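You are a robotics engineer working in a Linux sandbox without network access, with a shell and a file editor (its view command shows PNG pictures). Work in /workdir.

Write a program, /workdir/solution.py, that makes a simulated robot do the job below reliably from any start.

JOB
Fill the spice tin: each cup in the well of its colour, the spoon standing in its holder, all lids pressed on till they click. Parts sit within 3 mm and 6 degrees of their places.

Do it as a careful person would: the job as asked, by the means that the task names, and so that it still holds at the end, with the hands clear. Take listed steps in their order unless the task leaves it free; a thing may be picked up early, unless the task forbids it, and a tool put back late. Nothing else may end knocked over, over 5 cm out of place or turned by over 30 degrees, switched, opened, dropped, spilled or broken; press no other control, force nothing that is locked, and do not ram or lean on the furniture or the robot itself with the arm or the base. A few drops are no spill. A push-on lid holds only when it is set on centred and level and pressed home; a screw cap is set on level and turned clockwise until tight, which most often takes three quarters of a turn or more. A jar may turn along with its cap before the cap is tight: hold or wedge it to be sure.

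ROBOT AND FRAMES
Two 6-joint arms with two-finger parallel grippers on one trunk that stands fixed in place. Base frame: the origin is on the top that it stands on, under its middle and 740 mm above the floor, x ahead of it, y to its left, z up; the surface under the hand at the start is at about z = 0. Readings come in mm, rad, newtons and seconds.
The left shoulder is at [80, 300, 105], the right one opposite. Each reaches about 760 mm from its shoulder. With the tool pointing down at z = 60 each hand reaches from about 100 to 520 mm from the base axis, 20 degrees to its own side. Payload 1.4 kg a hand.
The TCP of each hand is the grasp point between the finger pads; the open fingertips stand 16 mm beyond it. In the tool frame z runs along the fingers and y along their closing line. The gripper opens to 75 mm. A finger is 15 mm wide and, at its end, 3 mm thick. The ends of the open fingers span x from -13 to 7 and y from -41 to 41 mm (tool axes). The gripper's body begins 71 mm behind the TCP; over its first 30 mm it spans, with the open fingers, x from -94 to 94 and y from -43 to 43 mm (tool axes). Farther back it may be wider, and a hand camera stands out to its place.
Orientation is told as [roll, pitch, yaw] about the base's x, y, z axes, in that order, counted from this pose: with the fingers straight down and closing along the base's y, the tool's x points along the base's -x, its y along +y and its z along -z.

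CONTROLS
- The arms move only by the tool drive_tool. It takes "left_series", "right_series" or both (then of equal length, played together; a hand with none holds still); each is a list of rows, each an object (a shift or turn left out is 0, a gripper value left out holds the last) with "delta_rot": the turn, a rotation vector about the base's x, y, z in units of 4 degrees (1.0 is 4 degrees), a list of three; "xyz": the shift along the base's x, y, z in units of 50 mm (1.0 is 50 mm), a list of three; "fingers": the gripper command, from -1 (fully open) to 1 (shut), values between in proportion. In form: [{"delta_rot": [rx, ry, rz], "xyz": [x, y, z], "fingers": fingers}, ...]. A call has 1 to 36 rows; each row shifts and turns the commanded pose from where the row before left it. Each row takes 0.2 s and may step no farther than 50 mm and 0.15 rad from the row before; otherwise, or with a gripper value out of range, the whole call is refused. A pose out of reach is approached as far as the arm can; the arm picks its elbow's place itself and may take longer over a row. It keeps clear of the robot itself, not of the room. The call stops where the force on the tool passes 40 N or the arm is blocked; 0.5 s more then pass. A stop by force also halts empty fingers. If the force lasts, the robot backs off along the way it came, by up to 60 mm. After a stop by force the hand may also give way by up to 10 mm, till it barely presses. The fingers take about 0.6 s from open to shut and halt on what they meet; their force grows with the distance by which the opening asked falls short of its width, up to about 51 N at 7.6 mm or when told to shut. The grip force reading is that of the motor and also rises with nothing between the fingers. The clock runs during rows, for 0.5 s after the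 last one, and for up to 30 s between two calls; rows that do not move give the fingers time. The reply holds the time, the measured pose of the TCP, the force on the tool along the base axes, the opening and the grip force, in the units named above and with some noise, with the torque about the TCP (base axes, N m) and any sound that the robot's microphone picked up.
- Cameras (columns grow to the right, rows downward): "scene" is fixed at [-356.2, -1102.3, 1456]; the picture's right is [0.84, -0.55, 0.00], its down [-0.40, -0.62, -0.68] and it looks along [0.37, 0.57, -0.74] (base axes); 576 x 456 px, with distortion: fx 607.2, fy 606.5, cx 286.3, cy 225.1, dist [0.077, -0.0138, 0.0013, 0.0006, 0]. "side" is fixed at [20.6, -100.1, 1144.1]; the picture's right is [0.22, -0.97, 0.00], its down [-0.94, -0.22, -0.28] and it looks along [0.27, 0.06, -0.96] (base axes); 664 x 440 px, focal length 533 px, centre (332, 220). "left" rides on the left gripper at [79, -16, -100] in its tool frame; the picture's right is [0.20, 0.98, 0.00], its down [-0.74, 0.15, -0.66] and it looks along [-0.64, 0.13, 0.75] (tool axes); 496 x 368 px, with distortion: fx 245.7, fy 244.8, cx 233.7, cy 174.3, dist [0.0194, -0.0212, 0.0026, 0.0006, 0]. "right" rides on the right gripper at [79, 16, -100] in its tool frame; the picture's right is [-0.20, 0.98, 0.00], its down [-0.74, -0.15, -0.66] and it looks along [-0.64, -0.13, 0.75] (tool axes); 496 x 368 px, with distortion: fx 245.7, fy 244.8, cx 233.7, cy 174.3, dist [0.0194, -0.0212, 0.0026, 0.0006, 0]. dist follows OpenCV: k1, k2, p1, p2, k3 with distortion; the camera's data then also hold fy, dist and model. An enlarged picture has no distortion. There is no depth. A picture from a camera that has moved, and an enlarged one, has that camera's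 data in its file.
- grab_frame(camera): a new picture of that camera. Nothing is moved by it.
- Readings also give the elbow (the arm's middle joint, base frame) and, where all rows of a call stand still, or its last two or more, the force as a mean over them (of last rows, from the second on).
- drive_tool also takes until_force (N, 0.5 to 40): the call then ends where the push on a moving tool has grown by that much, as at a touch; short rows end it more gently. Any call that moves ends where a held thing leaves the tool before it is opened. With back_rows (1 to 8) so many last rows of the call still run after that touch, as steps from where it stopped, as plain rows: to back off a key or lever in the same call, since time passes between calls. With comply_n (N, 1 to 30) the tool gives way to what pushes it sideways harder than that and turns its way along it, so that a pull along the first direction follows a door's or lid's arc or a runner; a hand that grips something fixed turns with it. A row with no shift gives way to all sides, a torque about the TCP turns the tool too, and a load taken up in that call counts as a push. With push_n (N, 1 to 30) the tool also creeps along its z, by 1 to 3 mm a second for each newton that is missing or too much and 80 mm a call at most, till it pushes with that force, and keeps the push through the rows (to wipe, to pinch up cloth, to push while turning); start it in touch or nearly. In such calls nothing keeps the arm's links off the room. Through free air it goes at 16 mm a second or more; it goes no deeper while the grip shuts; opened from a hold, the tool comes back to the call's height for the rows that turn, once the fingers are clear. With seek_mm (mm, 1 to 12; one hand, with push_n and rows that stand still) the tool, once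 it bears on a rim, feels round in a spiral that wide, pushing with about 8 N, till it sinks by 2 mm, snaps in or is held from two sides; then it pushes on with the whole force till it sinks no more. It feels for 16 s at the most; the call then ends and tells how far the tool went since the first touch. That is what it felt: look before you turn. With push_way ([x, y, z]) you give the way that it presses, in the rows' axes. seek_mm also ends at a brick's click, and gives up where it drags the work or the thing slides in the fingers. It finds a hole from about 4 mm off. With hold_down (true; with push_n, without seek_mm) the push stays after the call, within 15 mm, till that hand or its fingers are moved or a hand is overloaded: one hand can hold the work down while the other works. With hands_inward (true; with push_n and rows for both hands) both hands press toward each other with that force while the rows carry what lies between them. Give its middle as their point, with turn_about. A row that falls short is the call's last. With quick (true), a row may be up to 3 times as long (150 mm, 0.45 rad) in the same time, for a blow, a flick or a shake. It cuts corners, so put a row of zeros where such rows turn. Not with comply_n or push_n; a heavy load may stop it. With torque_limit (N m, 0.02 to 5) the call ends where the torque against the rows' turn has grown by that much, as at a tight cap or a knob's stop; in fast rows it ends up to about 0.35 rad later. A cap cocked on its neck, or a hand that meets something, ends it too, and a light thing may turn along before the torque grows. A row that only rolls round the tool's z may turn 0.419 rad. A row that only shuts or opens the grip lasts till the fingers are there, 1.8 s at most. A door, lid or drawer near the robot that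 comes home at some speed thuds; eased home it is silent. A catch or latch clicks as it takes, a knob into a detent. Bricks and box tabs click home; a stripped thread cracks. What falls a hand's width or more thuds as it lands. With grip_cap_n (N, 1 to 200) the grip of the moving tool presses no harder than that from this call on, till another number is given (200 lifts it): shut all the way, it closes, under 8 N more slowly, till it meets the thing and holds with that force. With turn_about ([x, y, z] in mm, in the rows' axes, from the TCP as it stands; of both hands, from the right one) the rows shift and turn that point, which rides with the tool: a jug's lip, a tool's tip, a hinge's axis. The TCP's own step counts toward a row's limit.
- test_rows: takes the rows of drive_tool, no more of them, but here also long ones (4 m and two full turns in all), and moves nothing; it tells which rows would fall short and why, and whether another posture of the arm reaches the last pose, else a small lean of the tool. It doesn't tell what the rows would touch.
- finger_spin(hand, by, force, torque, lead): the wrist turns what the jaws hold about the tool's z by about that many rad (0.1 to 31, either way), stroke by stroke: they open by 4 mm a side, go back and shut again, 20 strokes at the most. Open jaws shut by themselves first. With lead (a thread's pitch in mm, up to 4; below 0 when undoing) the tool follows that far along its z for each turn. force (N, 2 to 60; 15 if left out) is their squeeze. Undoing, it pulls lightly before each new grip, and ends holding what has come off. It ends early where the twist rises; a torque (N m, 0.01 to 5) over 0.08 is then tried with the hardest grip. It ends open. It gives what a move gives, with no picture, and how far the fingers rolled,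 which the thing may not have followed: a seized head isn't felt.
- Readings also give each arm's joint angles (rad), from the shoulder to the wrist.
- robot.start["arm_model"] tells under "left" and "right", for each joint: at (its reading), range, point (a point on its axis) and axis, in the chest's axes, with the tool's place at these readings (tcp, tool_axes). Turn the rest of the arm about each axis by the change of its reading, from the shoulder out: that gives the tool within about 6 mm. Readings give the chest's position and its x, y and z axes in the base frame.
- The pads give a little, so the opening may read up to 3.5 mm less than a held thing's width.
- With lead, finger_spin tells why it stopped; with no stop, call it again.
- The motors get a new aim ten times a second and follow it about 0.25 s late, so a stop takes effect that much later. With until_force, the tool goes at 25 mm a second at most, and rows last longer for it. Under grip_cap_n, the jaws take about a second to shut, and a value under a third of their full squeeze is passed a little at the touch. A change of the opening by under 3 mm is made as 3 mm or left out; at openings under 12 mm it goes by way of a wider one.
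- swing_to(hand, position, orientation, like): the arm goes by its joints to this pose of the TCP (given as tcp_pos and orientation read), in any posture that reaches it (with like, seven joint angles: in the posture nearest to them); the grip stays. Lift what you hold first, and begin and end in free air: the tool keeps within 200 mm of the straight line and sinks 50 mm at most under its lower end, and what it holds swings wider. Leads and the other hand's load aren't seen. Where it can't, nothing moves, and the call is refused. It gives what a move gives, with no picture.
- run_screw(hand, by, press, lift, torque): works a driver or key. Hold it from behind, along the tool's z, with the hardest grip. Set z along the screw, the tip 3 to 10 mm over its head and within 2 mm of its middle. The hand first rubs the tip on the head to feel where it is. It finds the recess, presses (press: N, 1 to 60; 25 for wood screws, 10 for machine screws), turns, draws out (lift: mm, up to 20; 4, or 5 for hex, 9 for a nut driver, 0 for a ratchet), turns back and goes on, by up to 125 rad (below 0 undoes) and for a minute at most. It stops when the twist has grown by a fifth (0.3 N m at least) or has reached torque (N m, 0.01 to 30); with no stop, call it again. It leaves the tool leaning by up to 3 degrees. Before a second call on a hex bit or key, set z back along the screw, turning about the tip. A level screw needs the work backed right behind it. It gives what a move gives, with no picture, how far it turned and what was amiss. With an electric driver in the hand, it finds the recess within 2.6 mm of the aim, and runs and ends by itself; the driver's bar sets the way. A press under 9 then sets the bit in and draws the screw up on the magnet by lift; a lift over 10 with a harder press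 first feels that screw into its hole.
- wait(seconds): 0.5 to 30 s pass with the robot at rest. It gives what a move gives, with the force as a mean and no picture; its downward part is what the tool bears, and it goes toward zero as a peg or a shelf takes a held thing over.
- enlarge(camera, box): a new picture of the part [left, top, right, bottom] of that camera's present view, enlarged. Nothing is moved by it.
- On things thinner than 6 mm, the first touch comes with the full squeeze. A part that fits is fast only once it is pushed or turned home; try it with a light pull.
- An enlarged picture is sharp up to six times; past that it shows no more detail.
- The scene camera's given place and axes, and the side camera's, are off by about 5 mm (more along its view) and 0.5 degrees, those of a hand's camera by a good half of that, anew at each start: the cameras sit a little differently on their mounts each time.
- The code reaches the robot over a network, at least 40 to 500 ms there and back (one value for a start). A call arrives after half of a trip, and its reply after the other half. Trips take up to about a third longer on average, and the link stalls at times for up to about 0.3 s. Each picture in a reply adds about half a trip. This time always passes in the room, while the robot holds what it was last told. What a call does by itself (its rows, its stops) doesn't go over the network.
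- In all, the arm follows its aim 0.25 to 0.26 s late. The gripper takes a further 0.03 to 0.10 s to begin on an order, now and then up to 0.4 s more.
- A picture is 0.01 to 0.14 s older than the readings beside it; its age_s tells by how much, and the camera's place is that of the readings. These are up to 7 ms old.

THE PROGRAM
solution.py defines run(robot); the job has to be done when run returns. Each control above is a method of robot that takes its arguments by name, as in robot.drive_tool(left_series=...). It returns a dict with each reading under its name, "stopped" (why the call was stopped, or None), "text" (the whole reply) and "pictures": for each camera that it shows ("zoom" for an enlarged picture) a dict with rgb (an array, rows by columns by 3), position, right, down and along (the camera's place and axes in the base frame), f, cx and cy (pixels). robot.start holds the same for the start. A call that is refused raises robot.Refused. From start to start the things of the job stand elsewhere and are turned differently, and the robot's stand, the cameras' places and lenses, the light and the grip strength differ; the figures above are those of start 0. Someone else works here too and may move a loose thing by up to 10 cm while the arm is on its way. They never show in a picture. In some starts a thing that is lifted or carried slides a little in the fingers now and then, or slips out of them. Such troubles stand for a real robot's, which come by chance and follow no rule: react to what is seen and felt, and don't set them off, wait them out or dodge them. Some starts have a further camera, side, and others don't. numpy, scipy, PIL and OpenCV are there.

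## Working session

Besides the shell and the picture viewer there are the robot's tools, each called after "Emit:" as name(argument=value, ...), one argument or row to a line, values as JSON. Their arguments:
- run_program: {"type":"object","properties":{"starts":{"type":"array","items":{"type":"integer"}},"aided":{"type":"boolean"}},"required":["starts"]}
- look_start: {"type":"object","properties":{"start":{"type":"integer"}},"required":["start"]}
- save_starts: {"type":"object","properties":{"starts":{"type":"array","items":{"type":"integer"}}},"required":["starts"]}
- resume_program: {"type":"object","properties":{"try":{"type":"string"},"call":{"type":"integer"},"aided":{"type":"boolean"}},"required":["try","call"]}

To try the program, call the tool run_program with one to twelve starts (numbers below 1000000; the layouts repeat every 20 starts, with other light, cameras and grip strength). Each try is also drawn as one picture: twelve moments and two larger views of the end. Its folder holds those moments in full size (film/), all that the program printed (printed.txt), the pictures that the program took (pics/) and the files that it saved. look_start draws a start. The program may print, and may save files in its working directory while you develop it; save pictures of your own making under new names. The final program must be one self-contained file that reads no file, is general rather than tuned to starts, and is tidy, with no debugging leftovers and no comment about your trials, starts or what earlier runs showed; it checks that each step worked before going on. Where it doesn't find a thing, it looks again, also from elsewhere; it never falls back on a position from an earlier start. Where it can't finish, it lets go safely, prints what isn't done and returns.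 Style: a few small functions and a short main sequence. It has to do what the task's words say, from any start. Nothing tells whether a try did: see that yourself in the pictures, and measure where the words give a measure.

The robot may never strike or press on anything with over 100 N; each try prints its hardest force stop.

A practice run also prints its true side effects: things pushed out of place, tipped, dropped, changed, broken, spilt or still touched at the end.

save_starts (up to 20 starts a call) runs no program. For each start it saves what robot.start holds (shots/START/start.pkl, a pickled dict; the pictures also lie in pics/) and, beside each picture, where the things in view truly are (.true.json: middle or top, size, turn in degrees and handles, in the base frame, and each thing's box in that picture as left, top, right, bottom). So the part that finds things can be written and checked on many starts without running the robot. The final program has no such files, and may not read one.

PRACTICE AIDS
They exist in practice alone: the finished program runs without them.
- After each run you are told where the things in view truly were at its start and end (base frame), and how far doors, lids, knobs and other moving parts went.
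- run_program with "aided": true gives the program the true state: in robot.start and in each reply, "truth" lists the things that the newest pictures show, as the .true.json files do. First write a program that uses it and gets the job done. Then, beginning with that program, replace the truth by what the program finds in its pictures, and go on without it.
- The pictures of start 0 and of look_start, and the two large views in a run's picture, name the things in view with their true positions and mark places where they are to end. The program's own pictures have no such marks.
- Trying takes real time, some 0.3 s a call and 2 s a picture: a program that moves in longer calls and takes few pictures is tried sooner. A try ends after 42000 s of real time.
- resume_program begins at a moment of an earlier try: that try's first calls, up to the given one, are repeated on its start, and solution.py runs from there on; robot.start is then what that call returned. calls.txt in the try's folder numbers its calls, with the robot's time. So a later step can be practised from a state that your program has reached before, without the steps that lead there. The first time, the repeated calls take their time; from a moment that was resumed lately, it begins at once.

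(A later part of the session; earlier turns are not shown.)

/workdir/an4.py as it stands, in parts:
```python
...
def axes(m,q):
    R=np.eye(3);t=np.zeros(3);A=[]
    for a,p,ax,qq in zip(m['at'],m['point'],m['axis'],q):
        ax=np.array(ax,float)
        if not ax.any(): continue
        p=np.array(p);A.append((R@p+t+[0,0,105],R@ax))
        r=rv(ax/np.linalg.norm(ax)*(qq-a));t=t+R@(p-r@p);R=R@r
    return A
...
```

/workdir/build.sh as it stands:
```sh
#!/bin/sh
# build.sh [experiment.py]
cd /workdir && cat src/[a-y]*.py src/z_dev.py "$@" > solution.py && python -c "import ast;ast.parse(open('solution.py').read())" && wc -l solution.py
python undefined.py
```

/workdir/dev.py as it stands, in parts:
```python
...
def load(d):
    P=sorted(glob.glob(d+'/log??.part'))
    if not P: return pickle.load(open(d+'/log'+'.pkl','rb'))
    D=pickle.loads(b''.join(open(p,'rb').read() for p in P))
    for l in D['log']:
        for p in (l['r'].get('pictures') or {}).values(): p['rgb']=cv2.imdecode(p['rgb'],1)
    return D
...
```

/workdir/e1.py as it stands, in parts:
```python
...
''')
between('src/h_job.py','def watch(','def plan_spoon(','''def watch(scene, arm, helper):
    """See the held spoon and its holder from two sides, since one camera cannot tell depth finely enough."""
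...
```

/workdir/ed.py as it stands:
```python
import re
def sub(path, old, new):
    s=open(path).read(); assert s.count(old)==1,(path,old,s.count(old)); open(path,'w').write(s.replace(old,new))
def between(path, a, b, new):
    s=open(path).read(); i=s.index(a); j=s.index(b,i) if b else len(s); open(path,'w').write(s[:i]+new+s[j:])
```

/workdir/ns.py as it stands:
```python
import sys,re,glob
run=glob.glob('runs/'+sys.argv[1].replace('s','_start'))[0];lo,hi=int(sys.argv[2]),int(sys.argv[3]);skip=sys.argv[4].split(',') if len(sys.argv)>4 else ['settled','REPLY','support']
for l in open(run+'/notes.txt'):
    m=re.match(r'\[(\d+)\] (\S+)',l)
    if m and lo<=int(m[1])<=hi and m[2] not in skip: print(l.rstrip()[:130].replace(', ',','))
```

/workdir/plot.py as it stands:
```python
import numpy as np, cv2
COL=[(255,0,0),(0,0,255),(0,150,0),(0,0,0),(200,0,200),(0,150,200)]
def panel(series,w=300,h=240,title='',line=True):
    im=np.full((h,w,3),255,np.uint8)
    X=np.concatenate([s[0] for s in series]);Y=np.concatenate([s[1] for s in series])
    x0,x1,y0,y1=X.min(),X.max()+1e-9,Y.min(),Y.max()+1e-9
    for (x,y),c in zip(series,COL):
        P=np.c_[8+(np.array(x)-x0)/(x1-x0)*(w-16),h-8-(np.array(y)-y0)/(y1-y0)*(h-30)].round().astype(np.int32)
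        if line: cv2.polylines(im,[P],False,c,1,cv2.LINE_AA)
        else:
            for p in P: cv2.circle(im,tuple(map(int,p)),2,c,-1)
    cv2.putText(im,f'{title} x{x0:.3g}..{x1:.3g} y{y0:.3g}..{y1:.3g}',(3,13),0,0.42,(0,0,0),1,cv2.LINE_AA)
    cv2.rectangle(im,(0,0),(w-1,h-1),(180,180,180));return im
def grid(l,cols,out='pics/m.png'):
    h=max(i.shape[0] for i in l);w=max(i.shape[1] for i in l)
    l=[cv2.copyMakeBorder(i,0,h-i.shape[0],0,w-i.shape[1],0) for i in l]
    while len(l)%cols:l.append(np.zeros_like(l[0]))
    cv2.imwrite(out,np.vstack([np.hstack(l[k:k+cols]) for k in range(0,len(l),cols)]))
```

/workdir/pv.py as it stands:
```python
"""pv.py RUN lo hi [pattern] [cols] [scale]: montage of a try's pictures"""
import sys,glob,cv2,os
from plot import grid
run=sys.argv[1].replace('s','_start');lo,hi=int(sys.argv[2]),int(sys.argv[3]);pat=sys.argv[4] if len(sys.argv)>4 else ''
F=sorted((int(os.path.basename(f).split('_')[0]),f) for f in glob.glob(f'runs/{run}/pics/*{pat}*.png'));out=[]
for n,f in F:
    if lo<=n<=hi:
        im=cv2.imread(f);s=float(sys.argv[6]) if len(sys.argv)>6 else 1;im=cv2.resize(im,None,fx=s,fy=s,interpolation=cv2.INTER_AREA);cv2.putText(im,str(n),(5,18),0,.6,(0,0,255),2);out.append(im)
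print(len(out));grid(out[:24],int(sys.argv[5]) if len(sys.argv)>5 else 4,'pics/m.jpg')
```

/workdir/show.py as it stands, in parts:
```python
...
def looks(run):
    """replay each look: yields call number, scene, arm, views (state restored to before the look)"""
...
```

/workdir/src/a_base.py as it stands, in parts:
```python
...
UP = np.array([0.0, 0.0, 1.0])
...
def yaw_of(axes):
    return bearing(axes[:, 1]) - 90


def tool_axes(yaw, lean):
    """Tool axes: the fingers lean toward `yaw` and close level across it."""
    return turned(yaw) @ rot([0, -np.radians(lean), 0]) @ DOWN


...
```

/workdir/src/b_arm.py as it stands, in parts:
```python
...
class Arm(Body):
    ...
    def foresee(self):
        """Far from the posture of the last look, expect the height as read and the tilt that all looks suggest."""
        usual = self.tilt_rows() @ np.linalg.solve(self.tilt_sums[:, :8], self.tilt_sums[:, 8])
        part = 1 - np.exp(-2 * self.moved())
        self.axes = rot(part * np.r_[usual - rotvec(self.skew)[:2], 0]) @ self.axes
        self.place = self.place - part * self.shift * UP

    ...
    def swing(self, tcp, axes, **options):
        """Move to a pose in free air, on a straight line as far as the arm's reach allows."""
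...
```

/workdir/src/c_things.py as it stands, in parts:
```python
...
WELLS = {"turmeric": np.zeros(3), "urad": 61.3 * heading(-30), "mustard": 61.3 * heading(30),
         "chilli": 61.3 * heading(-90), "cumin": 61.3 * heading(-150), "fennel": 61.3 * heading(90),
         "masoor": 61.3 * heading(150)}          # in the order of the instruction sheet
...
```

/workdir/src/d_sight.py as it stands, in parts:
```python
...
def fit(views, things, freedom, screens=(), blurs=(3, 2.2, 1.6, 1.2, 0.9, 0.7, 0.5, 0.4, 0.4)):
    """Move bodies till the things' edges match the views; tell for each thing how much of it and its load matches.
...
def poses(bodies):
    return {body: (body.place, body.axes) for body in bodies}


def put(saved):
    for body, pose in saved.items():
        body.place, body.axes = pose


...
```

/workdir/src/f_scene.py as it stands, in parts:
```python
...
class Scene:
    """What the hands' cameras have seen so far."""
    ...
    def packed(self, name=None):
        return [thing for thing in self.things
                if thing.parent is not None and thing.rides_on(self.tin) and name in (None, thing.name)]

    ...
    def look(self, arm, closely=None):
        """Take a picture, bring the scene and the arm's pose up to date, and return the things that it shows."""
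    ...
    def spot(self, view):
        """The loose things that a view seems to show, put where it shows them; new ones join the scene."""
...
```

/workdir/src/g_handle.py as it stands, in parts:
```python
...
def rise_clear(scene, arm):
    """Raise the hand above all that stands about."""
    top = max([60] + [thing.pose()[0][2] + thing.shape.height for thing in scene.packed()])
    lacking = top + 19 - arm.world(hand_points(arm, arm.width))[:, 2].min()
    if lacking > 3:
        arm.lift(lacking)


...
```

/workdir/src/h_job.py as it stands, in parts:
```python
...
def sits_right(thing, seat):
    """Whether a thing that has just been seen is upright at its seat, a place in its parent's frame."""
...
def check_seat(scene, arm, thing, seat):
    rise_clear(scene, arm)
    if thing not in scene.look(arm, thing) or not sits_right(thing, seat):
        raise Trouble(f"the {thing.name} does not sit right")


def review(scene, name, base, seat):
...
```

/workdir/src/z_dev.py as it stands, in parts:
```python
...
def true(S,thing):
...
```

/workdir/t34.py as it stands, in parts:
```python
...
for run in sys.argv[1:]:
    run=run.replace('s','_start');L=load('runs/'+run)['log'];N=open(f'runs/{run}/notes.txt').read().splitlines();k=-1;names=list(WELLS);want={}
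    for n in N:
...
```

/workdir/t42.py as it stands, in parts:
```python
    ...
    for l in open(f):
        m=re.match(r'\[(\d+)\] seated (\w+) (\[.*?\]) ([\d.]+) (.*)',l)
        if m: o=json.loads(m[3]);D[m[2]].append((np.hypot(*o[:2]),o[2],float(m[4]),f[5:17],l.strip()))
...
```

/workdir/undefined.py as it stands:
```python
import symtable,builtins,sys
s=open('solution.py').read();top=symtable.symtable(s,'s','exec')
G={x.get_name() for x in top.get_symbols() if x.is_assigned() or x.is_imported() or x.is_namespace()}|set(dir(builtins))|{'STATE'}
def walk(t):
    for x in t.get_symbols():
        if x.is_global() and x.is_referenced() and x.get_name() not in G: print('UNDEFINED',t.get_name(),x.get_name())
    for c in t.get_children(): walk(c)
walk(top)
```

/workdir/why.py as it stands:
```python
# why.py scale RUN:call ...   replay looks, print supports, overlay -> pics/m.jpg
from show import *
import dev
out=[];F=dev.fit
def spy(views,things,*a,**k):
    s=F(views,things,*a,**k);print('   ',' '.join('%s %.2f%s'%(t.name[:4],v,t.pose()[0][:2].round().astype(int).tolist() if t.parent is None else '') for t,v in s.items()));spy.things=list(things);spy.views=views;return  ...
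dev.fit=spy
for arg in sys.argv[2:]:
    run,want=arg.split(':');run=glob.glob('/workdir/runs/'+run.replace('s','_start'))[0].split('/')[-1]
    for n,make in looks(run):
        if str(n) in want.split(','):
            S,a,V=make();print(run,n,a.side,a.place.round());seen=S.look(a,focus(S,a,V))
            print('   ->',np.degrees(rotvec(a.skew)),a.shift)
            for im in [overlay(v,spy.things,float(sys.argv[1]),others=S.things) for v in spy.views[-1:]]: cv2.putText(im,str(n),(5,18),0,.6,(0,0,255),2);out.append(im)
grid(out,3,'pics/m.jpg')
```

Emit:
run_program(
  starts=[211,212],
  aided=true,
)

```text
start 211: the program ran to its end; ended at 386 s after 218 calls; force stops 0; side effects: none; picture: runs/046_start211/film.png
truly, at the start (base frame, mm): round spice tin middle [400.0, -115.0, 25.0], turned -98.0 degrees; little brass spoon middle [451.0, 371.0, 30.0], turned -88.0 degrees; mustard cup middle [252.0, 89.0, 25.0], turned -88.0 degrees; masoor cup middle [249.0, 181.0, 25.0], turned -88.0 degrees; turmeric cup middle [246.0, 273.0, 25.0], turned -88.0 degrees; fennel cup middle [243.0, 365.0, 25.0], turned -88.0 degrees; cumin cup middle [355.0, 92.0, 25.0], turned -88.0 degrees; chilli cup middle [353.0, 184.0, 25.0], turned -88.0 degrees; urad cup middle [350.0, 276.0, 25.0], turned -88.0 degrees; clear cup lid middle [347.0, 368.0, 16.0], turned -88.0 degrees; clear cup lid middle [459.0, 95.0, 16.0], turned -88.0 degrees; clear cup lid middle [457.0, 187.0, 16.0], turned -88.0 degrees; clear cup lid middle [454.0, 279.0, 16.0], turned -88.0 degrees; clear cup lid middle [239.0, -297.0, 16.0], turned -90.0 degrees; clear cup lid middle [343.0, -297.0, 16.0], turned -90.0 degrees; clear cup lid middle [447.0, -297.0, 16.0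], turned -90.0 degrees
truly, at the end (base frame, mm): round spice tin middle [400.0, -115.0, 25.0], turned -98.0 degrees; little brass spoon middle [481.0, -125.0, 38.0], turned -35.0 degrees; mustard cup middle [252.0, 89.0, 25.0], turned -88.0 degrees; masoor cup middle [249.0, 181.0, 25.0], turned -88.0 degrees; turmeric cup middle [399.0, -116.0, 25.0], turned 163.0 degrees; fennel cup middle [243.0, 365.0, 25.0], turned -88.0 degrees; cumin cup middle [355.0, 92.0, 25.0], turned -88.0 degrees; chilli cup middle [353.0, 184.0, 25.0], turned -88.0 degrees; urad cup middle [447.0, -153.0, 25.0], turned 109.0 degrees; clear cup lid middle [347.0, 368.0, 16.0], turned -88.0 degrees; clear cup lid middle [459.0, 95.0, 16.0], turned -88.0 degrees; clear cup lid middle [457.0, 187.0, 16.0], turned -88.0 degrees; clear cup lid middle [454.0, 279.0, 16.0], turned -88.0 degrees; clear cup lid middle [239.0, -297.0, 16.0], turned -90.0 degrees; clear cup lid middle [343.0, -297.0, 16.0], turned -90.0 degrees; clear cup lid middle [447.0, -297.0, 16.0], turned -90.0 degrees
[218] END []

start 212: the program ran to its end; ended at 336 s after 214 calls; force stops 0; side effects: none; picture: runs/046_start212/film.png
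truly, at the start (base frame, mm): round spice tin middle [375.0, -151.0, 25.0], turned -96.0 degrees; little brass spoon middle [455.0, 309.0, 30.0], turned -95.0 degrees; mustard cup middle [225.0, 51.0, 25.0], turned -95.0 degrees; masoor cup middle [233.0, 142.0, 25.0], turned -95.0 degrees; turmeric cup middle [240.0, 234.0, 25.0], turned -95.0 degrees; fennel cup middle [247.0, 326.0, 25.0], turned -95.0 degrees; cumin cup middle [329.0, 42.0, 25.0], turned -95.0 degrees; chilli cup middle [336.0, 134.0, 25.0], turned -95.0 degrees; urad cup middle [344.0, 226.0, 25.0], turned -95.0 degrees; clear cup lid middle [351.0, 318.0, 16.0], turned -95.0 degrees; clear cup lid middle [433.0, 34.0, 16.0], turned -95.0 degrees; clear cup lid middle [440.0, 126.0, 16.0], turned -95.0 degrees; clear cup lid middle [447.0, 218.0, 16.0], turned -95.0 degrees; clear cup lid middle [249.0, -339.0, 16.0], turned -90.0 degrees; clear cup lid middle [353.0, -338.0, 16.0], turned -90.0 degrees; clear cup lid middle [457.0, -337.0, 16.0], turned -90.0 degrees
truly, at the end (base frame, mm): round spice tin middle [375.0, -151.0, 25.0], turned -96.0 degrees; little brass spoon middle [457.0, -159.0, 38.0], turned -58.0 degrees; mustard cup middle [225.0, 51.0, 25.0], turned -95.0 degrees; masoor cup middle [233.0, 142.0, 25.0], turned -95.0 degrees; turmeric cup middle [374.0, -151.0, 25.0], turned 172.0 degrees; fennel cup middle [247.0, 326.0, 25.0], turned -95.0 degrees; cumin cup middle [329.0, 42.0, 25.0], turned -95.0 degrees; chilli cup middle [336.0, 134.0, 25.0], turned -95.0 degrees; urad cup middle [425.0, -186.0, 25.0], turned 92.0 degrees; clear cup lid middle [351.0, 318.0, 16.0], turned -95.0 degrees; clear cup lid middle [433.0, 34.0, 16.0], turned -95.0 degrees;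 clear cup lid middle [440.0, 126.0, 16.0], turned -95.0 degrees; clear cup lid middle [447.0, 218.0, 16.0], turned -95.0 degrees; clear cup lid middle [249.0, -339.0, 16.0], turned -90.0 degrees; clear cup lid middle [353.0, -338.0, 16.0], turned -90.0 degrees; clear cup lid middle [457.0, -337.0, 16.0], turned -90.0 degrees
[214] END []
```

```bash
cd /workdir && grep -h -A1 "seated urad" runs/046_*/notes.txt | cut -c1-120; python ns.py 035s57 212 232; python ns.py 041s139 366 380; python why.py 1 046s211:$(grep "seated urad" runs/046_start211/notes.txt | sed 's/\[\([0-9]*\)\].*/\1/' | awk '{print $1-1}') 046s212:$(grep "seated urad" runs/046_start212/notes.txt | sed 's/\[\([0-9]*\)\].*/\1/' | awk '{print $1-1}') 035s57:221 041s139:373 039s26:328; cat show.py
```

```text
[217] seated urad [0.1, -0.4, -0.1] 0.6 TRUE [51.8, -31.1] z4 t0
[217] DONE the urad cup
--
[213] seated urad [0.3, 1.2, 0.5] 0.8 TRUE [53.4, -29.6] z4 t0
[213] DONE the urad cup
[215] mouth [0.5,0.0,15.5] [0.5,0.2] TRUE [55.0,-30.0] z18 t0
[218] sunk [-1.2,0.3,1.8] [0.2,0.1] [0.2,0.3,8.7] TRUE [53.0,-30.0] z5 t1
[222] seated urad [-4.1,1.7,-1.7] 4.0 TRUE [52.0,-30.0] z4 t0
[222] TROUBLE the urad cup: the urad does not sit right
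[226] seated urad [-1.8,0.5,1.1] 0.9 TRUE [52.0,-30.0] z4 t0
[226] DONE the urad cup
[226] fetch mustard [264.6,-19.2,4.0] 10
[229] hover mustard [-3.2,-4.3,0.0] 10 [-0.0,-0.0,-0.8]
[232] over mustard [2.7,-0.7,18.3] -0.8
[367] mouth [-0.3,-0.6,12.1] [0.3,0.3] TRUE [-52.9,-30.5] z16 t0
[370] sunk [-0.8,-0.9,0.3] [-0.1,0.1] [0.0,-0.3,10.5] TRUE [-53.9,-30.4] z4 t0
[374] seated cumin [-1.4,-0.3,-11.0] 5.2 TRUE [-53.9,-30.4] z4 t0
[374] DONE the cumin cup
[374] relay fennel [205.5,382.5,4.0] [186.0,84.0,4.0] 10 left
[378] hover fennel [-5.7,8.8,-0.0] 10 [13.7,13.0,-0.5]
046_start211 216 right [ 447. -150.  107.]
    tin 0.71[397, -113] lid 0.51[343, -298] lid 0.49[448, -297] turm 0.74 urad 0.72 spoo 0.57
from dev import *
exec(open("/workdir/src/z_dev.py").read())
def looks(run):
    """replay each look: yields call number, scene, arm, views (state restored to before the look)"""
    d=load(f'/workdir/runs/{run}');S=Scene(Fake(d['start']));A={'left':S.left,'right':S.right};L=d['log']
    if not any('gain' in (l['state'] or {}) for l in L):
        for s,a in A.items():
            P=[l['r']['pictures'][s] for l in L if l['name']=='grab_frame' and l['kw']['camera']==s][:5]
            if P: balance(a,[View(a,p) for p in P])
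    for i,l in enumerate(L):
        r=l['r']
        if 'left_tcp_pos' in r:
            for a in A.values(): a.read(r)
        if l['name']=='grab_frame' and l['state']:
            def make(l=l,i=i):
                restore(S,l['state']);a=A[l['kw']['camera']];V=[View(a,l['r']['pictures'][a.side])]
                if i+1<len(L) and L[i+1]['name']=='enlarge': V.append(View(a,L[i+1]['r']['pictures']['zoom']))
                S.frame=lambda a:V[0];S.close_up=lambda v,p:V[1:]
                return S,a,V
            yield i+1+d.get('first',0),make
def focus(S,a,V):
    if len(V)<2: return None
    if len(S.packed())<2 and S.tin and np.ptp(V[1].pixels(S.tin.corners(0)),axis=0).max()<600 and V[1].shows(S.tin.world(UP*30)[None])[0]: return S.tin
    if a.held: return a.held
    return min([t for t in S.things if t.shape is not TIN],key=lambda t:np.linalg.norm(V[1].pixels(t.world(UP*t.shape.height/2))-np.array(V[1].size)/2))
if __name__=='__main__':
    out=[];want=[int(x) for x in sys.argv[4:]]
    for n,make in looks(sys.argv[1]):
        if n in want:
            S,a,V=make();seen=S.look(a,focus(S,a,V))
            print(n,a.place,np.degrees(rotvec(a.skew)),a.shift,[(t.name,t.pose()[0].round(1).tolist()) for t in seen])
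            for v in V:
                im=overlay(v,seen,float(sys.argv[3]),others=S.things);cv2.putText(im,str(n),(5,18),0,.6,(0,0,255),2);out.append(im)
    grid(out,int(sys.argv[2]),'pics/m.jpg')Traceback (most recent call last):
  File "/workdir/why.py", line 12, in <module>
    S,a,V=make();print(run,n,a.side,a.place.round());seen=S.look(a,focus(S,a,V))
                                                          ~~~~~~^^^^^^^^^^^^^^^^
  File "/workdir/src/f_scene.py", line 64, in look
    note("support", closely and closely.name, support.get(closely, -1) * 100, "|", support.get(self.tin, -1) * 100, arm.held and arm.held.name)
    ^^^^
NameError: name 'note' is not defined. Did you mean: 'None'?
```

View /workdir/pics/m.jpg

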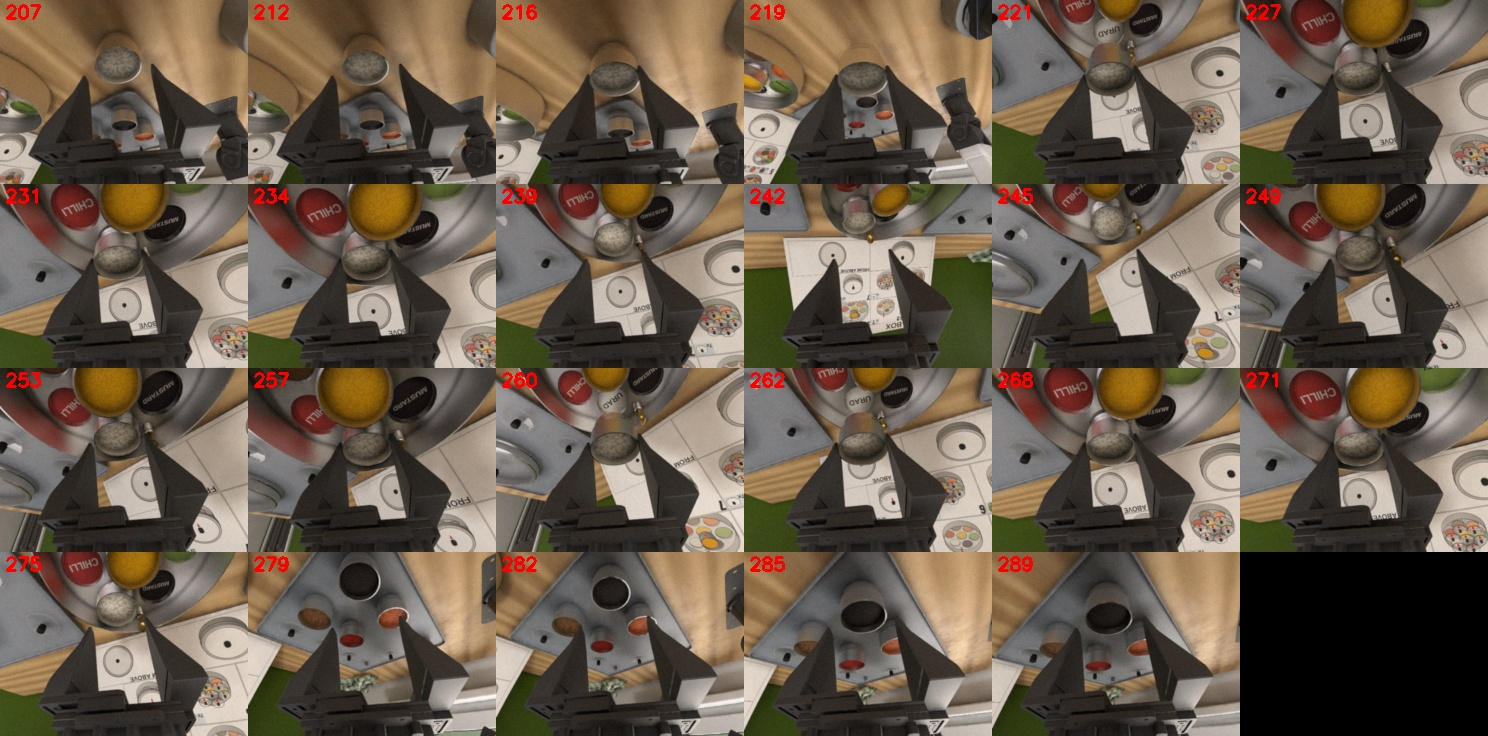

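```bash
cd /workdir && sed -i '/note("support"/d' src/f_scene.py && cat > t43.py <<'E'
from show import *
import re
for arg in sys.argv[1:]:
    run=glob.glob('/workdir/runs/'+arg.split(':')[0].replace('s','_start'))[0].split('/')[-1]
    want={int(m[1])-1:m[2] for l in open(f'runs/{run}/notes.txt') for m in [re.match(r'\[(\d+)\] seated (\w+)',l)] if m and m[2]==arg.split(':')[1]}
    for n,make in looks(run):
        if n in want:
            S,a,V=make();c=S.packed(want[n])[0];was=poses([c]);seat=WELLS[c.name]+4*UP;row=[]
            for k in range(2):
                put(was);seen=S.look(a,c);row.append(((c.place-seat).round(1).tolist(),round(float(np.degrees(np.hypot(*c.axes[:2,2]))),1),c in seen))
            put(was);s=fit(V,[c],{c:([3,3,0],[2,2,3])},S.things);row.append(((c.place-seat).round(1).tolist(),round(float(np.degrees(np.hypot(*c.axes[:2,2]))),1),round(float(s[c]),2)))
            S,a,V=make();p=S.tin.place.copy();y=yaw_of(S.tin.axes);a.foresee();S.spot(V[0])
            print(run,n,row,'spot moves tin',S.tin.place-p,round(yaw_of(S.tin.axes)-y,1))
E
python t43.py 035s57:urad 041s139:cumin 039s26:cumin 046s211:urad 046s212:urad
```

```text
035_start57 221 [([-4.1, 1.7, -1.7], 4.1, True), ([-3.7, 2.3, -2.9], 4.6, True), ([-1.4, 0.4, 1.1], 0.4, 0.69)] spot moves tin [ 0.09 -0.52  0.  ] -0.8
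035_start57 225 [([-1.7, 0.5, 1.0], 0.8, True), ([-1.8, 0.4, 1.1], 0.8, True), ([-1.7, 0.5, 1.1], 0.9, 0.75)] spot moves tin [-1.03 -0.64  0.  ] 0.0
041_start139 373 [([-1.4, -0.3, -11.0], 5.2, True), ([-0.3, -0.0, -11.4], 3.1, True), ([-0.5, -0.1, -11.1], 2.6, 0.49)] spot moves tin [1.06 0.24 0.  ] 0.6
039_start26 328 [([-3.3, 0.3, -9.2], 6.3, True), ([-3.3, 0.3, -9.1], 6.2, True), ([-2.5, 0.5, -9.0], 1.9, 0.57)] spot moves tin [ 1.36 -0.88  0.  ] 0.3
039_start26 331 [([-2.7, 0.1, -8.6], 0.8, True), ([-3.1, 0.1, -8.3], 0.6, True), ([-2.6, 0.0, -8.6], 2.7, 0.56)] spot moves tin [-1.44 -1.53  0.  ] 1.2
046_start211 216 [([0.2, -0.4, -0.2], 0.6, True), ([0.2, -0.4, -0.2], 0.6, True), ([0.2, -0.4, -0.2], 0.6, 0.72)] spot moves tin [-0.09 -0.42  0.  ] -0.3
046_start212 212 [([0.4, 1.2, 0.5], 0.8, True), ([0.3, 1.1, 0.4], 0.8, True), ([0.3, 1.1, 0.4], 0.8, 0.72)] spot moves tin [-0.09 -0.48  0.  ] -0.4
```

```bash
cd /workdir && python - <<'E'
from ed import sub
sub('src/h_job.py','''    rise_clear(scene, arm)
    if thing not in scene.look(arm, thing) or not sits_right(thing, seat):
''','''    rise_clear(scene, arm)
    as_left = poses([thing])
    if thing not in scene.look(arm, thing) or not sits_right(thing, seat):
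        put(as_left)                # the next look is not to start from what may be a wrong fit
''')
E
cat src/a_base.py src/c_things.py src/e_spot.py
```

```text
"""Fill the spice tin: the spoon, the seven cups, their lids, and last the big lid."""
import collections
import copy
import itertools

import cv2
import numpy as np
from scipy.ndimage import gaussian_filter1d
from scipy.spatial.transform import Rotation

# Lengths are in mm and angles in degrees, except for joint angles and rotation vectors.
UP = np.array([0.0, 0.0, 1.0])
DOWN = np.diag([-1.0, 1.0, -1.0])          # tool axes with the fingers straight down


class Trouble(Exception):
    """A step did not work out."""


# ---------------------------------------------------------------- geometry

def rot(vector):
    return cv2.Rodrigues(np.asarray(vector, float))[0]


def rotvec(matrix):
    return Rotation.from_matrix(matrix).as_rotvec()


def unit(vectors):
    return vectors / (np.linalg.norm(vectors, axis=-1, keepdims=True) + 1e-9)


def heading(degrees):
    angle = np.radians(degrees)
    return np.stack([np.cos(angle), np.sin(angle), 0 * angle], -1)


def bearing(vector):
    return np.degrees(np.arctan2(vector[1], vector[0]))


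def wrap(degrees, period=360.0):
    return (degrees + period / 2) % period - period / 2


def apart(a, b):
    return float(np.hypot(a[0] - b[0], a[1] - b[1]))


def at_height(point, z):
    return np.array([point[0], point[1], z], float)


def turned(yaw):
    return rot(UP * np.radians(yaw))


def yaw_of(axes):
    return bearing(axes[:, 1]) - 90


def tool_axes(yaw, lean):
    """Tool axes: the fingers lean toward `yaw` and close level across it."""
    return turned(yaw) @ rot([0, -np.radians(lean), 0]) @ DOWN


class Body:
    """Something with a pose, which is kept in the frame of its parent."""

    def __init__(self, place, axes=np.eye(3), parent=None):
        self.place, self.axes, self.parent = np.array(place, float), axes, parent

    def pose(self):
        if self.parent is None:
            return self.place, self.axes
        place, axes = self.parent.pose()
        return place + axes @ self.place, axes @ self.axes

    def world(self, points):
        place, axes = self.pose()
        return place + points @ axes.T

    def local(self, points):
        place, axes = self.pose()
        return (points - place) @ axes

    def attach(self, parent):
        """Ride on another parent, or on none, from now on."""
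        self.place, self.axes = self.pose()
        self.parent = parent
        if parent is not None:
            self.place, self.axes = parent.local(self.place), parent.pose()[1].T @ self.axes

    def rides_on(self, other):
        return self is other or (self.parent is not None and self.parent.rides_on(other))


# ---------------------------------------------------------------- the things

# A shape has its origin in the middle of its foot. Rings are round edges: (x, y, z, radius, side), where side
# is 0 for all round, 1 for the near side alone and -1 for the far side. Tubes are its bulk: (x, y, bottom, top,
# inner radius, outer radius). Posts are tubes whose sides show.
Shape = collections.namedtuple("Shape", "rings tubes posts radius height grip")
# The height and the width at which a thing is pinched; the points (x, z in the tool frame) that may pinch it; the
# height at which its foot travels, above all that it passes over even as the arm sags; and how far ahead of its
# seat it is aimed, since the soft wrist lets it slide off one side of a rim more readily than off the other.
Grip = collections.namedtuple("Grip", "height width pads carry ahead")
TRAY = 4.0
WELLS = {"turmeric": np.zeros(3), "urad": 61.3 * heading(-30), "mustard": 61.3 * heading(30),
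         "chilli": 61.3 * heading(-90), "cumin": 61.3 * heading(-150), "fennel": 61.3 * heading(90),
         "masoor": 61.3 * heading(150)}          # in the order of the instruction sheet
HOLDER = np.array([82.2, 0.0, 29.3])              # the mouth of the spoon's holder
TIN = Shape([(x, y, 11.7, 25.7, 0) for x, y, _ in WELLS.values()]
            + [(0, 0, 50, 96, 0), (0, 0, 50, 95, 0), (82.2, 0, 28.6, 3.25, 0), (82.2, 0, 29, 5.5, -1)],
            [(0, 0, 0, 50, 95, 96)], [(82.2, 0, 12, 28.5, 0, 5.8)], 96, 50, None)
CUP = Shape([(0, 0, 42, 28, 0), (0, 0, 42, 26.5, 0)], [(0, 0, 0, 42, 0, 28)], [], 28, 42,
            Grip(38.5, 56, [(-1, 10), (-3.5, 10), (-5.5, 10), (1.5, 10)], 78, 0))
LID = Shape([(0, 0, 6, 29, 0), (0, 0, 3.6, 25.3, 0), (0, 0, 6.8, 4.6, 1), (0, 0, 23.5, 5.65, -1)], [],
            [(0, 0, 11, 22.5, 0, 6)], 29, 24, Grip(17, 12, [(1, 10)], 80, 0.7))
BIG_LID = Shape([(0, 0, 30.4, 85.2, 0), (0, 0, 28, 95.3, -1), (0, 0, 12.3, 96.2, 1), (0, 0, 9.5, 98.2, 1),
                 (0, 0, 31.4, 11.1, 1), (0, 0, 51.5, 12.2, -1)], [(0, 0, 0, 28, 88, 95.3)],
                [(0, 0, 35, 50.5, 0, 12.6)], 100, 52, Grip(43, 25, [(1, 10)], 98, 0))
SPOON = Shape([(0, 0, 0, 2.5, 1)], [(0, 0, 36, 51, 0, 2)], [(0, 0, 0, 32, 0, 2.5)], 8, 53,
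              Grip(43, 6, [(-2, 7)], 72, -0.7))
HANDLE = SPOON._replace(rings=[(0, 0, 0, 2, 1)], tubes=[], posts=[(0, 0, 0.6, 25, 0, 2.5)])
SPOON_IN_STAND = SPOON._replace(rings=[(0, 0, 0, 6.8, 1), (0, 0, 15.9, 3.76, 0), (0, 0, 15.9, 6.8, -1)],
                                posts=[(0, 0, 0, 15.5, 0, 6.8), (0, 0, 16, 32, 0, 2.5)])
BOWL, BOWL_SIZE = np.array([-2.1, 0, 42.9]), np.array([4.7, 7.5, 10.1])    # half an ellipsoid, hollow toward -x
FINGER = np.array([[-39.4, 1, -26.1], [-5.7, 0, 15.9], [6.7, 0, 16], [7.2, 2.7, 17.1], [7.3, 7.7, -11],
                   [7.3, 19.6, -39.4]])           # outline from the camera's side; y counts from the pad


def both_fingers(points, opening):
    return [(points + [0, opening / 2, 0]) * [1, side, 1] for side in (1, -1)]


def stroke(start, end, count):
    """Points along a straight edge, and its direction at each."""
    parts = (np.arange(count)[:, None] + 0.7) / (count + 0.4)
    return start + parts * (end - start), np.tile(unit(end - start), (count, 1))


class Thing(Body):
    def __init__(self, name, shape, place, axes=np.eye(3), parent=None, light=0.0):
        super().__init__(place, axes, parent)
        self.name, self.shape, self.grip = name, shape, shape and shape.grip
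        self.light = light       # of a cup: its brightness in the view that gave it its name
        self.proof = 0.0         # how much of it has matched, summed over all views
        self.seated = False      # whether it has been seen to sit right in the tin

    def corners(self, margin):
        """Points all round its foot and its top."""
        circle = (self.shape.radius + margin) * heading(np.arange(0, 360, 30))
        return self.world(np.vstack([circle, circle + UP * self.shape.height]))

    def overlaps(self, other):
        """Whether the two stand where both cannot."""
        mine, theirs = self.pose()[0], other.pose()[0]
        return abs(mine[2] - theirs[2]) < 20 and apart(mine, theirs) < self.shape.radius + other.shape.radius - 12

    def gap(self, points):
        """How near the points come to it, or to the room under it."""
        points, gaps = self.local(points), []
        for x, y, _, top, inner, outer in self.shape.tubes + self.shape.posts:
            reach = np.linalg.norm(points[:, :2] - [x, y], axis=1)
            aside, above = np.maximum(inner - reach, reach - outer), points[:, 2] - top
            gaps.append(np.where((aside > 0) & (above > 0), np.hypot(aside, above), np.maximum(aside, above)).min())
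        return min(gaps)

    def edges(self, eye):
        """Points and directions of the edges that may show from `eye`; all in the thing's frame."""
        found = []
        for x, y, z, radius, side in self.shape.rings:
            angles = np.linspace(-180, 180, int(12 * np.sqrt(radius)), endpoint=False)
            angles = angles[side * heading(angles)[:, 0] >= 0.45 * abs(side)] + bearing(eye - [x, y, 0])
            found.append(([x, y, z] + radius * heading(angles), heading(angles + 90)))
        for x, y, bottom, top, _, radius in self.shape.posts:
            for side in radius * heading(bearing(eye - [x, y, 0]) + np.array([-90, 90])):
                found.append(stroke(side + [x, y, bottom], side + [x, y, top], int((top - bottom) / 2) + 1))
        return [np.vstack(part) for part in zip(*found)]

    def hides(self, points, eye, margin):
        """Which points it hides from `eye`, if it were thicker by `margin`."""
        points, eye = self.local(points), self.local(eye)
        hidden, rays = np.zeros(len(points), bool), eye - points
        for x, y, bottom, top, inner, outer in self.shape.tubes + self.shape.posts:
            ends = (np.array([[bottom - margin], [top + margin]]) - points[:, 2]) / (rays[:, 2] + 1e-6)
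            first, last = np.sort(np.clip(ends, 0, 1), axis=0)
            start, way = points[:, :2] - [x, y], rays[:, :2]
            closest = np.clip(-(start * way).sum(1) / (way * way).sum(1), first, last)
            reach = np.linalg.norm(start + np.array([closest, first, last])[..., None] * way, axis=2)
            hidden |= (last > first) & (reach[0] < outer + margin) & (reach.max(0) > inner + margin)
        return hidden


class Spoon(Thing):
    def edges(self, eye):
        """Those of its handle, the rim of its bowl, and the outline of the bowl's back."""
        found, circle = [super().edges(eye)], heading(np.arange(0, 360, 12))[:, :2]
        for facing in (np.array([1, 0, 0]), unit((eye - BOWL) / BOWL_SIZE)):
            across = unit(np.cross(facing, UP))
            points = circle @ [across, np.cross(across, facing)]
            points = points[(points[:, 0] >= 0) & (points[:, 2] > -0.9)]
            found.append((BOWL + points * BOWL_SIZE, unit(np.cross(facing, points) * BOWL_SIZE)))
        return [np.vstack(part) for part in zip(*found)]


class Fingers(Thing):
    def __init__(self, arm):
        super().__init__("fingers", None, np.zeros(3), parent=arm)

    def edges(self, eye):
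        found = [stroke(start, end, count) for outline in both_fingers(FINGER, self.parent.width)
                 for start, end, count in zip(outline, outline[1:], (12, 3, 2, 8, 10))]
        return [np.vstack(part) for part in zip(*found)]


# ---------------------------------------------------------------- spotting things

CELL = 1.5          # mm to a pixel of a plan
TINTS = {"turmeric": (0.32, -1.55, -0.25), "masoor": (0.66, -0.57, -0.3), "chilli": (1.14, -0.22, -0.65),
         "urad": (0.06, -0.13, -0.35), "mustard": (0.12, -0.04, -1.5), "cumin": (0.35, -0.39, -1.05),
         "fennel": (-0.13, -0.6, -0.6), "tray": (0, 0, -0.7), "wood": (0.21, -0.32, -0.35)}
TINT_SPREAD = np.array([0.06, 0.12, 0.35])


def tints(rgb):
    """For each pixel the logarithms of red to green, of blue to green, and of the brightness."""
    logs = np.log(rgb + 0.02)
    return np.dstack([logs[..., 0] - logs[..., 1], logs[..., 2] - logs[..., 1], logs.max(2)])


def balance(arm, views):
    """Take the camera's colour cast out, so that the trays and the table come out in their known tints."""
    seen, cast = np.vstack([tints(view.rgb)[view.free > 0][::11] for view in views]), np.zeros(3)
    offsets = np.vstack([seen - TINTS[name] for name in ("tray", "wood")])
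    for reach in (0.25, 0.2, 0.15, 0.1, 0.07):
        cast = np.median(offsets[(np.abs(offsets - cast) < [reach, reach, 0.7]).all(1)], axis=0)
    arm.gain = arm.gain * np.exp([-cast[0], 0, -cast[1]] - cast[2]).astype(np.float32)


def brassiness(tint):
    """About 0.7 for brass, 0.2 for wood and 0 for steel."""
    return (-tint[..., 1] - 0.8 * tint[..., 0]) * (tint[..., 0] > 0.05)


def brass_only(view):
    """The view as a grey picture in which brass alone is bright."""
    view = copy.copy(view)
    view.lab = 150 * np.dstack([np.clip(cv2.medianBlur(brassiness(tints(view.rgb)), 5), 0.3, 0.5)] * 3)
    return view


class Plan:
    """A view redrawn as from straight above, true to scale for what lies at height z."""

    def __init__(self, view, z):
        self.eye, axes = view.pose()
        steps = np.arange(-210, 210, CELL)
        middle = self.eye + 100 * unit(at_height(axes[:, 2], 0))
        self.points = np.dstack(np.meshgrid(middle[0] + steps, middle[1] + steps, z))
        pixels = view.pixels(self.points)
        self.free = (sample(view.free, pixels) > 0.9) & (unit(self.eye - self.points)[..., 2] > 0.46)
        self.lab = sample(view.lab, pixels)
        self.tint = tints(sample(view.rgb, pixels))

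    def roundness(self, radius):
        """For each place, how much of a circle round it lies on edges."""
        smooth = cv2.GaussianBlur(self.lab, None, 0.7)
        across, down = (cv2.Sobel(smooth, -1, *way) / 8 for way in ((1, 0), (0, 1)))
        xx, yy, xy = (across ** 2).sum(2), (down ** 2).sum(2), (across * down).sum(2)
        steps = CELL * np.arange(-int(radius / CELL) - 4, int(radius / CELL) + 5)
        x, y = np.meshgrid(steps, steps)
        ring = np.exp(-0.5 * ((np.hypot(x, y) - radius) / 1.5) ** 2)
        ring, twice, weight = ring / ring.sum(), 2 * np.arctan2(y, x), self.free / (xx + yy + 4)
        edge = spread((xx - yy) * weight, ring * np.cos(twice)) + spread(2 * xy * weight, ring * np.sin(twice))
        return edge / np.maximum(spread(self.free, ring), 0.6)

    def discs(self, radius):
        """Name, place and brightness of the round patches that have a spice's colour, the clearest first."""
        score, found = self.roundness(radius), []
        cells = np.argwhere((score > 0.5) & (score == cv2.dilate(score, disc(40))))
        for cell in sorted(map(tuple, cells), key=lambda cell: -score[cell]):
            tint, around = (self.tint_near(self.points[cell], *reach) for reach in ((0, 19), (30, 38)))
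            unshaded = tint - [0, 0, (around[2] + 0.8) / 2]
            off, name = min((np.linalg.norm((unshaded - TINTS[name]) / TINT_SPREAD), name) for name in TINTS)
            if off < 4 and name in WELLS and np.linalg.norm((tint - around) / TINT_SPREAD) > 0.9:
                found.append((name, self.points[cell], tint[2]))
        return found

    def bare_table(self):
        """Places, 20 mm apart, with nothing but the table's wood all round them."""
        wood = (np.abs(cv2.medianBlur(self.tint, 5) - TINTS["wood"]) < [0.12, 0.2, 1]).all(2) & self.free
        places = self.points[cv2.erode(wood.astype(np.uint8), disc(96), borderValue=0) > 0]
        return {tuple(place) for place in 20 * np.round(places[(np.abs(wrap(places, 20)) < 2).all(1)] / 20)}

    def tint_near(self, place, inner, outer):
        distance = np.linalg.norm(self.points - place, axis=2)
        tints = self.tint[self.free & (distance >= inner) & (distance < outer)]
        return np.median(tints, axis=0) if len(tints) > 120 else np.full(3, np.nan)

    def blobs(self, mask):
        """Middle, width, area, tint and surrounding tint of each patch that is wholly in view."""
        mask = cv2.morphologyEx(mask.astype(np.uint8), cv2.MORPH_OPEN, disc(4))
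        depth, (count, labels) = cv2.distanceTransform(mask, cv2.DIST_L2, 5), cv2.connectedComponents(mask)
        for label in range(1, count):
            patch = labels == label
            if self.free[patch].all():
                middle = self.points[patch].mean(0)
                yield (middle, 2 * CELL * depth[patch].max() - CELL, patch.sum() * CELL ** 2,
                       np.median(self.tint[patch], axis=0), self.tint_near(middle, 16, 26))

    def lowered(self, place, z):
        """Where the line of sight through a place on the plan meets height z."""
        return self.eye + (place - self.eye) * (z - self.eye[2]) / (place[2] - self.eye[2])


def spread(image, kernel):
    return cv2.filter2D(image.astype(np.float32), -1, kernel, borderType=cv2.BORDER_CONSTANT)


def disc(diameter):
    size = 2 * int(diameter / CELL / 2) + 1
    return cv2.getStructuringElement(cv2.MORPH_ELLIPSE, (size, size))


def spot_tin(discs):
    """The tin, from three or more coloured discs that lie as its wells do."""
    best = []
    for (name, place, _), (other, there, _) in itertools.combinations(discs, 2):
        axes = turned(bearing(there - place) - bearing(WELLS[other] - WELLS[name]))
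        agree = [each for each in discs if apart(place + axes @ (WELLS[each[0]] - WELLS[name]), each[1]) < 9]
        best = max(best, agree, key=len)
    if len(best) < 3:
        return None
    wells, places = (np.array([x + 1j * y for x, y, _ in points])
                     for points in ([WELLS[each[0]] for each in best], [each[1] for each in best]))
    yaw = np.angle(np.vdot(wells - wells.mean(), places - places.mean()))
    middle = places.mean() - wells.mean() * np.exp(1j * yaw)
    return Thing("tin", TIN, [middle.real, middle.imag, 0], rot(UP * yaw))


def spot_rim(plan, tin):
    """The tin, by its rim alone, near where it was; it is taken not to have turned."""
    score = plan.roundness(95.5) * (np.linalg.norm(plan.points - tin.place, axis=2) < 140)
    place = plan.points.reshape(-1, 3)[score.argmax()]
    return Thing("tin", TIN, at_height(place, 0), tin.axes) if score.max() > 0.5 else None


def spot_small_things(plan):
    """Lids by their black knobs, and the spoon as a small patch that is yellower than wood."""
    found, light = [], plan.tint[..., 2]
    for place, width, area, tint, around in plan.blobs(cv2.morphologyEx(light, cv2.MORPH_BLACKHAT, disc(42)) > 0.6):
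        if tint[2] < -1.2 and np.abs(tint[:2]).max() < 0.25 and tint[2] + 0.7 < around[2]:
            if 9 < width < 17.5 and area < 560:
                found.append(Thing("lid", LID, at_height(plan.lowered(place, TRAY + 17), TRAY)))
            elif 19 < width < 37 and area < 2000:
                found.insert(0, Thing("big lid", BIG_LID, at_height(plan.lowered(place, TRAY + 43), TRAY)))
    for place, width, area, tint, around in plan.blobs(brassiness(plan.tint) > 0.42):
        if width < 26 and 70 < area < 1100 and tint[1] > -1.25 and around[1] > -0.6:
            found.append(Spoon("spoon", SPOON_IN_STAND, at_height(plan.lowered(place, TRAY + 40), TRAY)))
    return found
```

```bash
cd /workdir; ls shots/0/pics start0/pics; python - <<'E'
import json,glob
for f in sorted(glob.glob('shots/0/pics/*scene*.true.json')):
    d=json.load(open(f))
    L=d if isinstance(d,list) else d.get('things',d)
    if not isinstance(d,list): print({k:(v if k!='things' else '...') for k,v in d.items()})
    for t in L:
        if any(w in t['name'] for w in('spoon','tin','mustard','sheet','place','holder')): print(t)
    print([t['name'] for t in L])
E
ls runs | head -12; ls runs/001*/pics runs/002*/pics runs/003*/pics 2>/dev/null | grep png | head -40
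```

```text
shots/0/pics:
000_left.json
000_left.png
000_left.true.json
000_right.json
000_right.png
000_right.true.json
000_scene.json
000_scene.png
000_scene.true.json
000_side.json
000_side.png
000_side.true.json

start0/pics:
000_left.json
000_left.png
000_right.json
000_right.png
000_scene.json
000_scene.png
000_side.json
000_side.png
{'time_s': 0.0, 'things': '...'}
{'name': 'round spice tin', 'centre': [377.0, -86.0, 25.0], 'size': [192.0, 192.0, 50.0], 'yaw': -84.0, 'tilt': 0, 'foot_top_z': [0.0, 50.0], 'box': [294, 223, 335, 270]}
{'name': 'little brass spoon', 'centre': [447.0, 369.0, 30.0], 'size': [15.0, 6.0, 53.0], 'yaw': -90.0, 'tilt': 0, 'foot_top_z': [4.0, 57.0]}
{'name': 'mustard cup', 'centre': [237.0, 94.0, 25.0], 'size': [56.0, 56.0, 42.0], 'yaw': -90.0, 'tilt': 0, 'foot_top_z': [4.0, 46.0], 'box': [226, 212, 244, 232]}
['round spice tin', 'little brass spoon', 'mustard cup', 'masoor cup', 'turmeric cup', 'fennel cup', 'cumin cup', 'chilli cup', 'urad cup', 'clear cup lid', 'clear cup lid', 'clear cup lid', 'clear cup lid', 'clear cup lid', 'clear cup lid', 'clear cup lid']
002_start0
003_start0
004_start0
004_start6
005_start3
006_start3
007_start3
008_start0
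008_start1
008_start10
008_start13
008_start17
```

```bash
cd /workdir && ls runs/002_start0 runs/003_start0 runs/002_start0/pics runs/003_start0/pics pics | head -70; cat x1.py | head -30
```

```text
pics:
m.jpg
m.png
m1.jpg
m2.jpg
scene_0.png
scene_12.png
scene_18.png
scene_6.png
side_0.png
side_12.png
side_18.png
side_6.png

runs/002_start0:
calls.txt
film.png
printed.txt
solution.py

runs/003_start0:
calls.txt
film.png
printed.txt
solution.py
def inspect(S,arm,thing):
    v=S.frame(arm);V=[v,S.close_up(v,thing.corners(8))]
    sup=fit(V,[S.tin]+S.packed(),{arm:([1,1,0],[0,0,2]),S.tin:([0,0,2],[3,3,0]),thing:([3,3,0],[3,3,3])},S.things);arm.learn()
    return sup[thing]
def run(robot):
    robot=Spy(robot);S=Scene(robot);robot.scene=S;L,R=S.left,S.right
    try:
        L.swing(np.array([300,420,140.]),tool_axes(0,10))
        V=[]
        for p,yaw in(((330,-340,145),70),((310,-150,145),70),((310,-260,145),-70),((290,-430,145),-70),((260,40,135),70),((330,-140,145),40)):
            R.swing(np.array(p,float),tool_axes(yaw,8));V.append(S.frame(R))
            if len(V)==3: calibrate(R,V);note('mount',R.mount)
            if len(V)>=3: S.look(R)
        for name in('mustard','cumin'):
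            cup=S.loose(name)[0];goal=lambda:S.tin.world(WELLS[name]+UP*4)
            g=plan_grasp(S,R,cup,goal(),(10,15,20,25,30));note(name,g.pad,g.take[:,2],g.leave[:,2])
            pick(S,cup,g)
            line_up(S,g,goal,13,.5)
            R.land(*holding_pose(R,goal()-UP*4,g.leave),rise=28);note('down',cup.pose()[0]-goal(),R.force,R.slack*1000)
            let_go(R,S.tin,61)
            note('cup in tin',inspect(S,R,cup),cup.place-WELLS[name],np.degrees(cup.axes[:2,2]))
            R.line(R.place+UP*15)
            goal=lambda:cup.world(UP*37)
            for k in range(3):
                lid=min(S.loose('lid'),key=lambda t:t.place[1])
                g=plan_grasp(S,R,lid,goal(),(10,15,20,25,30));note('lid',g.pad,g.take[:,2],g.leave[:,2])
                try: pick(S,lid,g);break
                except Trouble as e:
                    note(str(e),lid.place);R.line(at_height(R.place,110));S.look(R)
            line_up(S,g,goal,10,.5)ls: cannot access 'runs/002_start0/pics': No such file or directory
ls: cannot access 'runs/003_start0/pics': No such file or directory
```

```bash
cd /workdir && cat > x12.py <<'E'
def run(robot):
    S=Scene(robot);R=S.right
    R.swing(np.array([400.,-290,260]),tool_axes(0,25))
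    robot.grab_frame(camera='right')
    R.swing(np.array([430.,-290,330]),tool_axes(0,75))
    robot.grab_frame(camera='right')
    for x in (70,160,250):
        for y in (0,70):
            robot.enlarge(camera='right',box=[x,y,x+135,y+100])
E
./build.sh x12.py
```

```text
1574 solution.py
```

Emit:
run_program(
  starts=[6],
  aided=true,
)

```text
start 6: the program ran to its end; ended at 8 s after 10 calls; force stops 0; side effects: none; picture: runs/047_start6/film.png
truly, at the start (base frame, mm): round spice tin middle [384.0, -300.0, 25.0], turned -88.0 degrees; little brass spoon middle [439.0, 176.0, 30.0], turned -87.0 degrees; mustard cup middle [245.0, -111.0, 25.0], turned -87.0 degrees; masoor cup middle [240.0, -19.0, 25.0], turned -87.0 degrees; turmeric cup middle [236.0, 73.0, 25.0], turned -87.0 degrees; fennel cup middle [231.0, 165.0, 25.0], turned -87.0 degrees; cumin cup middle [349.0, -105.0, 25.0], turned -87.0 degrees; chilli cup middle [344.0, -14.0, 25.0], turned -87.0 degrees; urad cup middle [339.0, 78.0, 25.0], turned -87.0 degrees; clear cup lid middle [335.0, 170.0, 16.0], turned -87.0 degrees; clear cup lid middle [453.0, -100.0, 16.0], turned -87.0 degrees; clear cup lid middle [448.0, -8.0, 16.0], turned -87.0 degrees; clear cup lid middle [443.0, 84.0, 16.0], turned -87.0 degrees; clear cup lid middle [243.0, -489.0, 16.0], turned -90.0 degrees; clear cup lid middle [347.0, -488.0, 16.0], turned -90.0 degrees; clear cup lid middle [451.0, -488.0, 16.0], turned -90.0 degrees
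truly, at the end (base frame, mm): round spice tin middle [384.0, -300.0, 25.0], turned -88.0 degrees; little brass spoon middle [439.0, 176.0, 30.0], turned -87.0 degrees; mustard cup middle [245.0, -111.0, 25.0], turned -87.0 degrees; masoor cup middle [240.0, -19.0, 25.0], turned -87.0 degrees; turmeric cup middle [236.0, 73.0, 25.0], turned -87.0 degrees; fennel cup middle [231.0, 165.0, 25.0], turned -87.0 degrees; cumin cup middle [349.0, -105.0, 25.0], turned -87.0 degrees; chilli cup middle [344.0, -14.0, 25.0], turned -87.0 degrees; urad cup middle [339.0, 78.0, 25.0], turned -87.0 degrees; clear cup lid middle [335.0, 170.0, 16.0], turned -87.0 degrees; clear cup lid middle [453.0, -100.0, 16.0], turned -87.0 degrees; clear cup lid middle [448.0, -8.0, 16.0], turned -87.0 degrees; clear cup lid middle [443.0, 84.0, 16.0], turned -87.0 degrees; clear cup lid middle [243.0, -489.0, 16.0], turned -90.0 degrees; clear cup lid middle [347.0, -488.0, 16.0], turned -90.0 degrees; clear cup lid middle [451.0, -488.0, 16.0], turned -90.0 degrees
```

```bash
cd /workdir && cp final_v4.py solution.py; python pv.py 047s6 1 30 "" 3 1
```

```text
8
```

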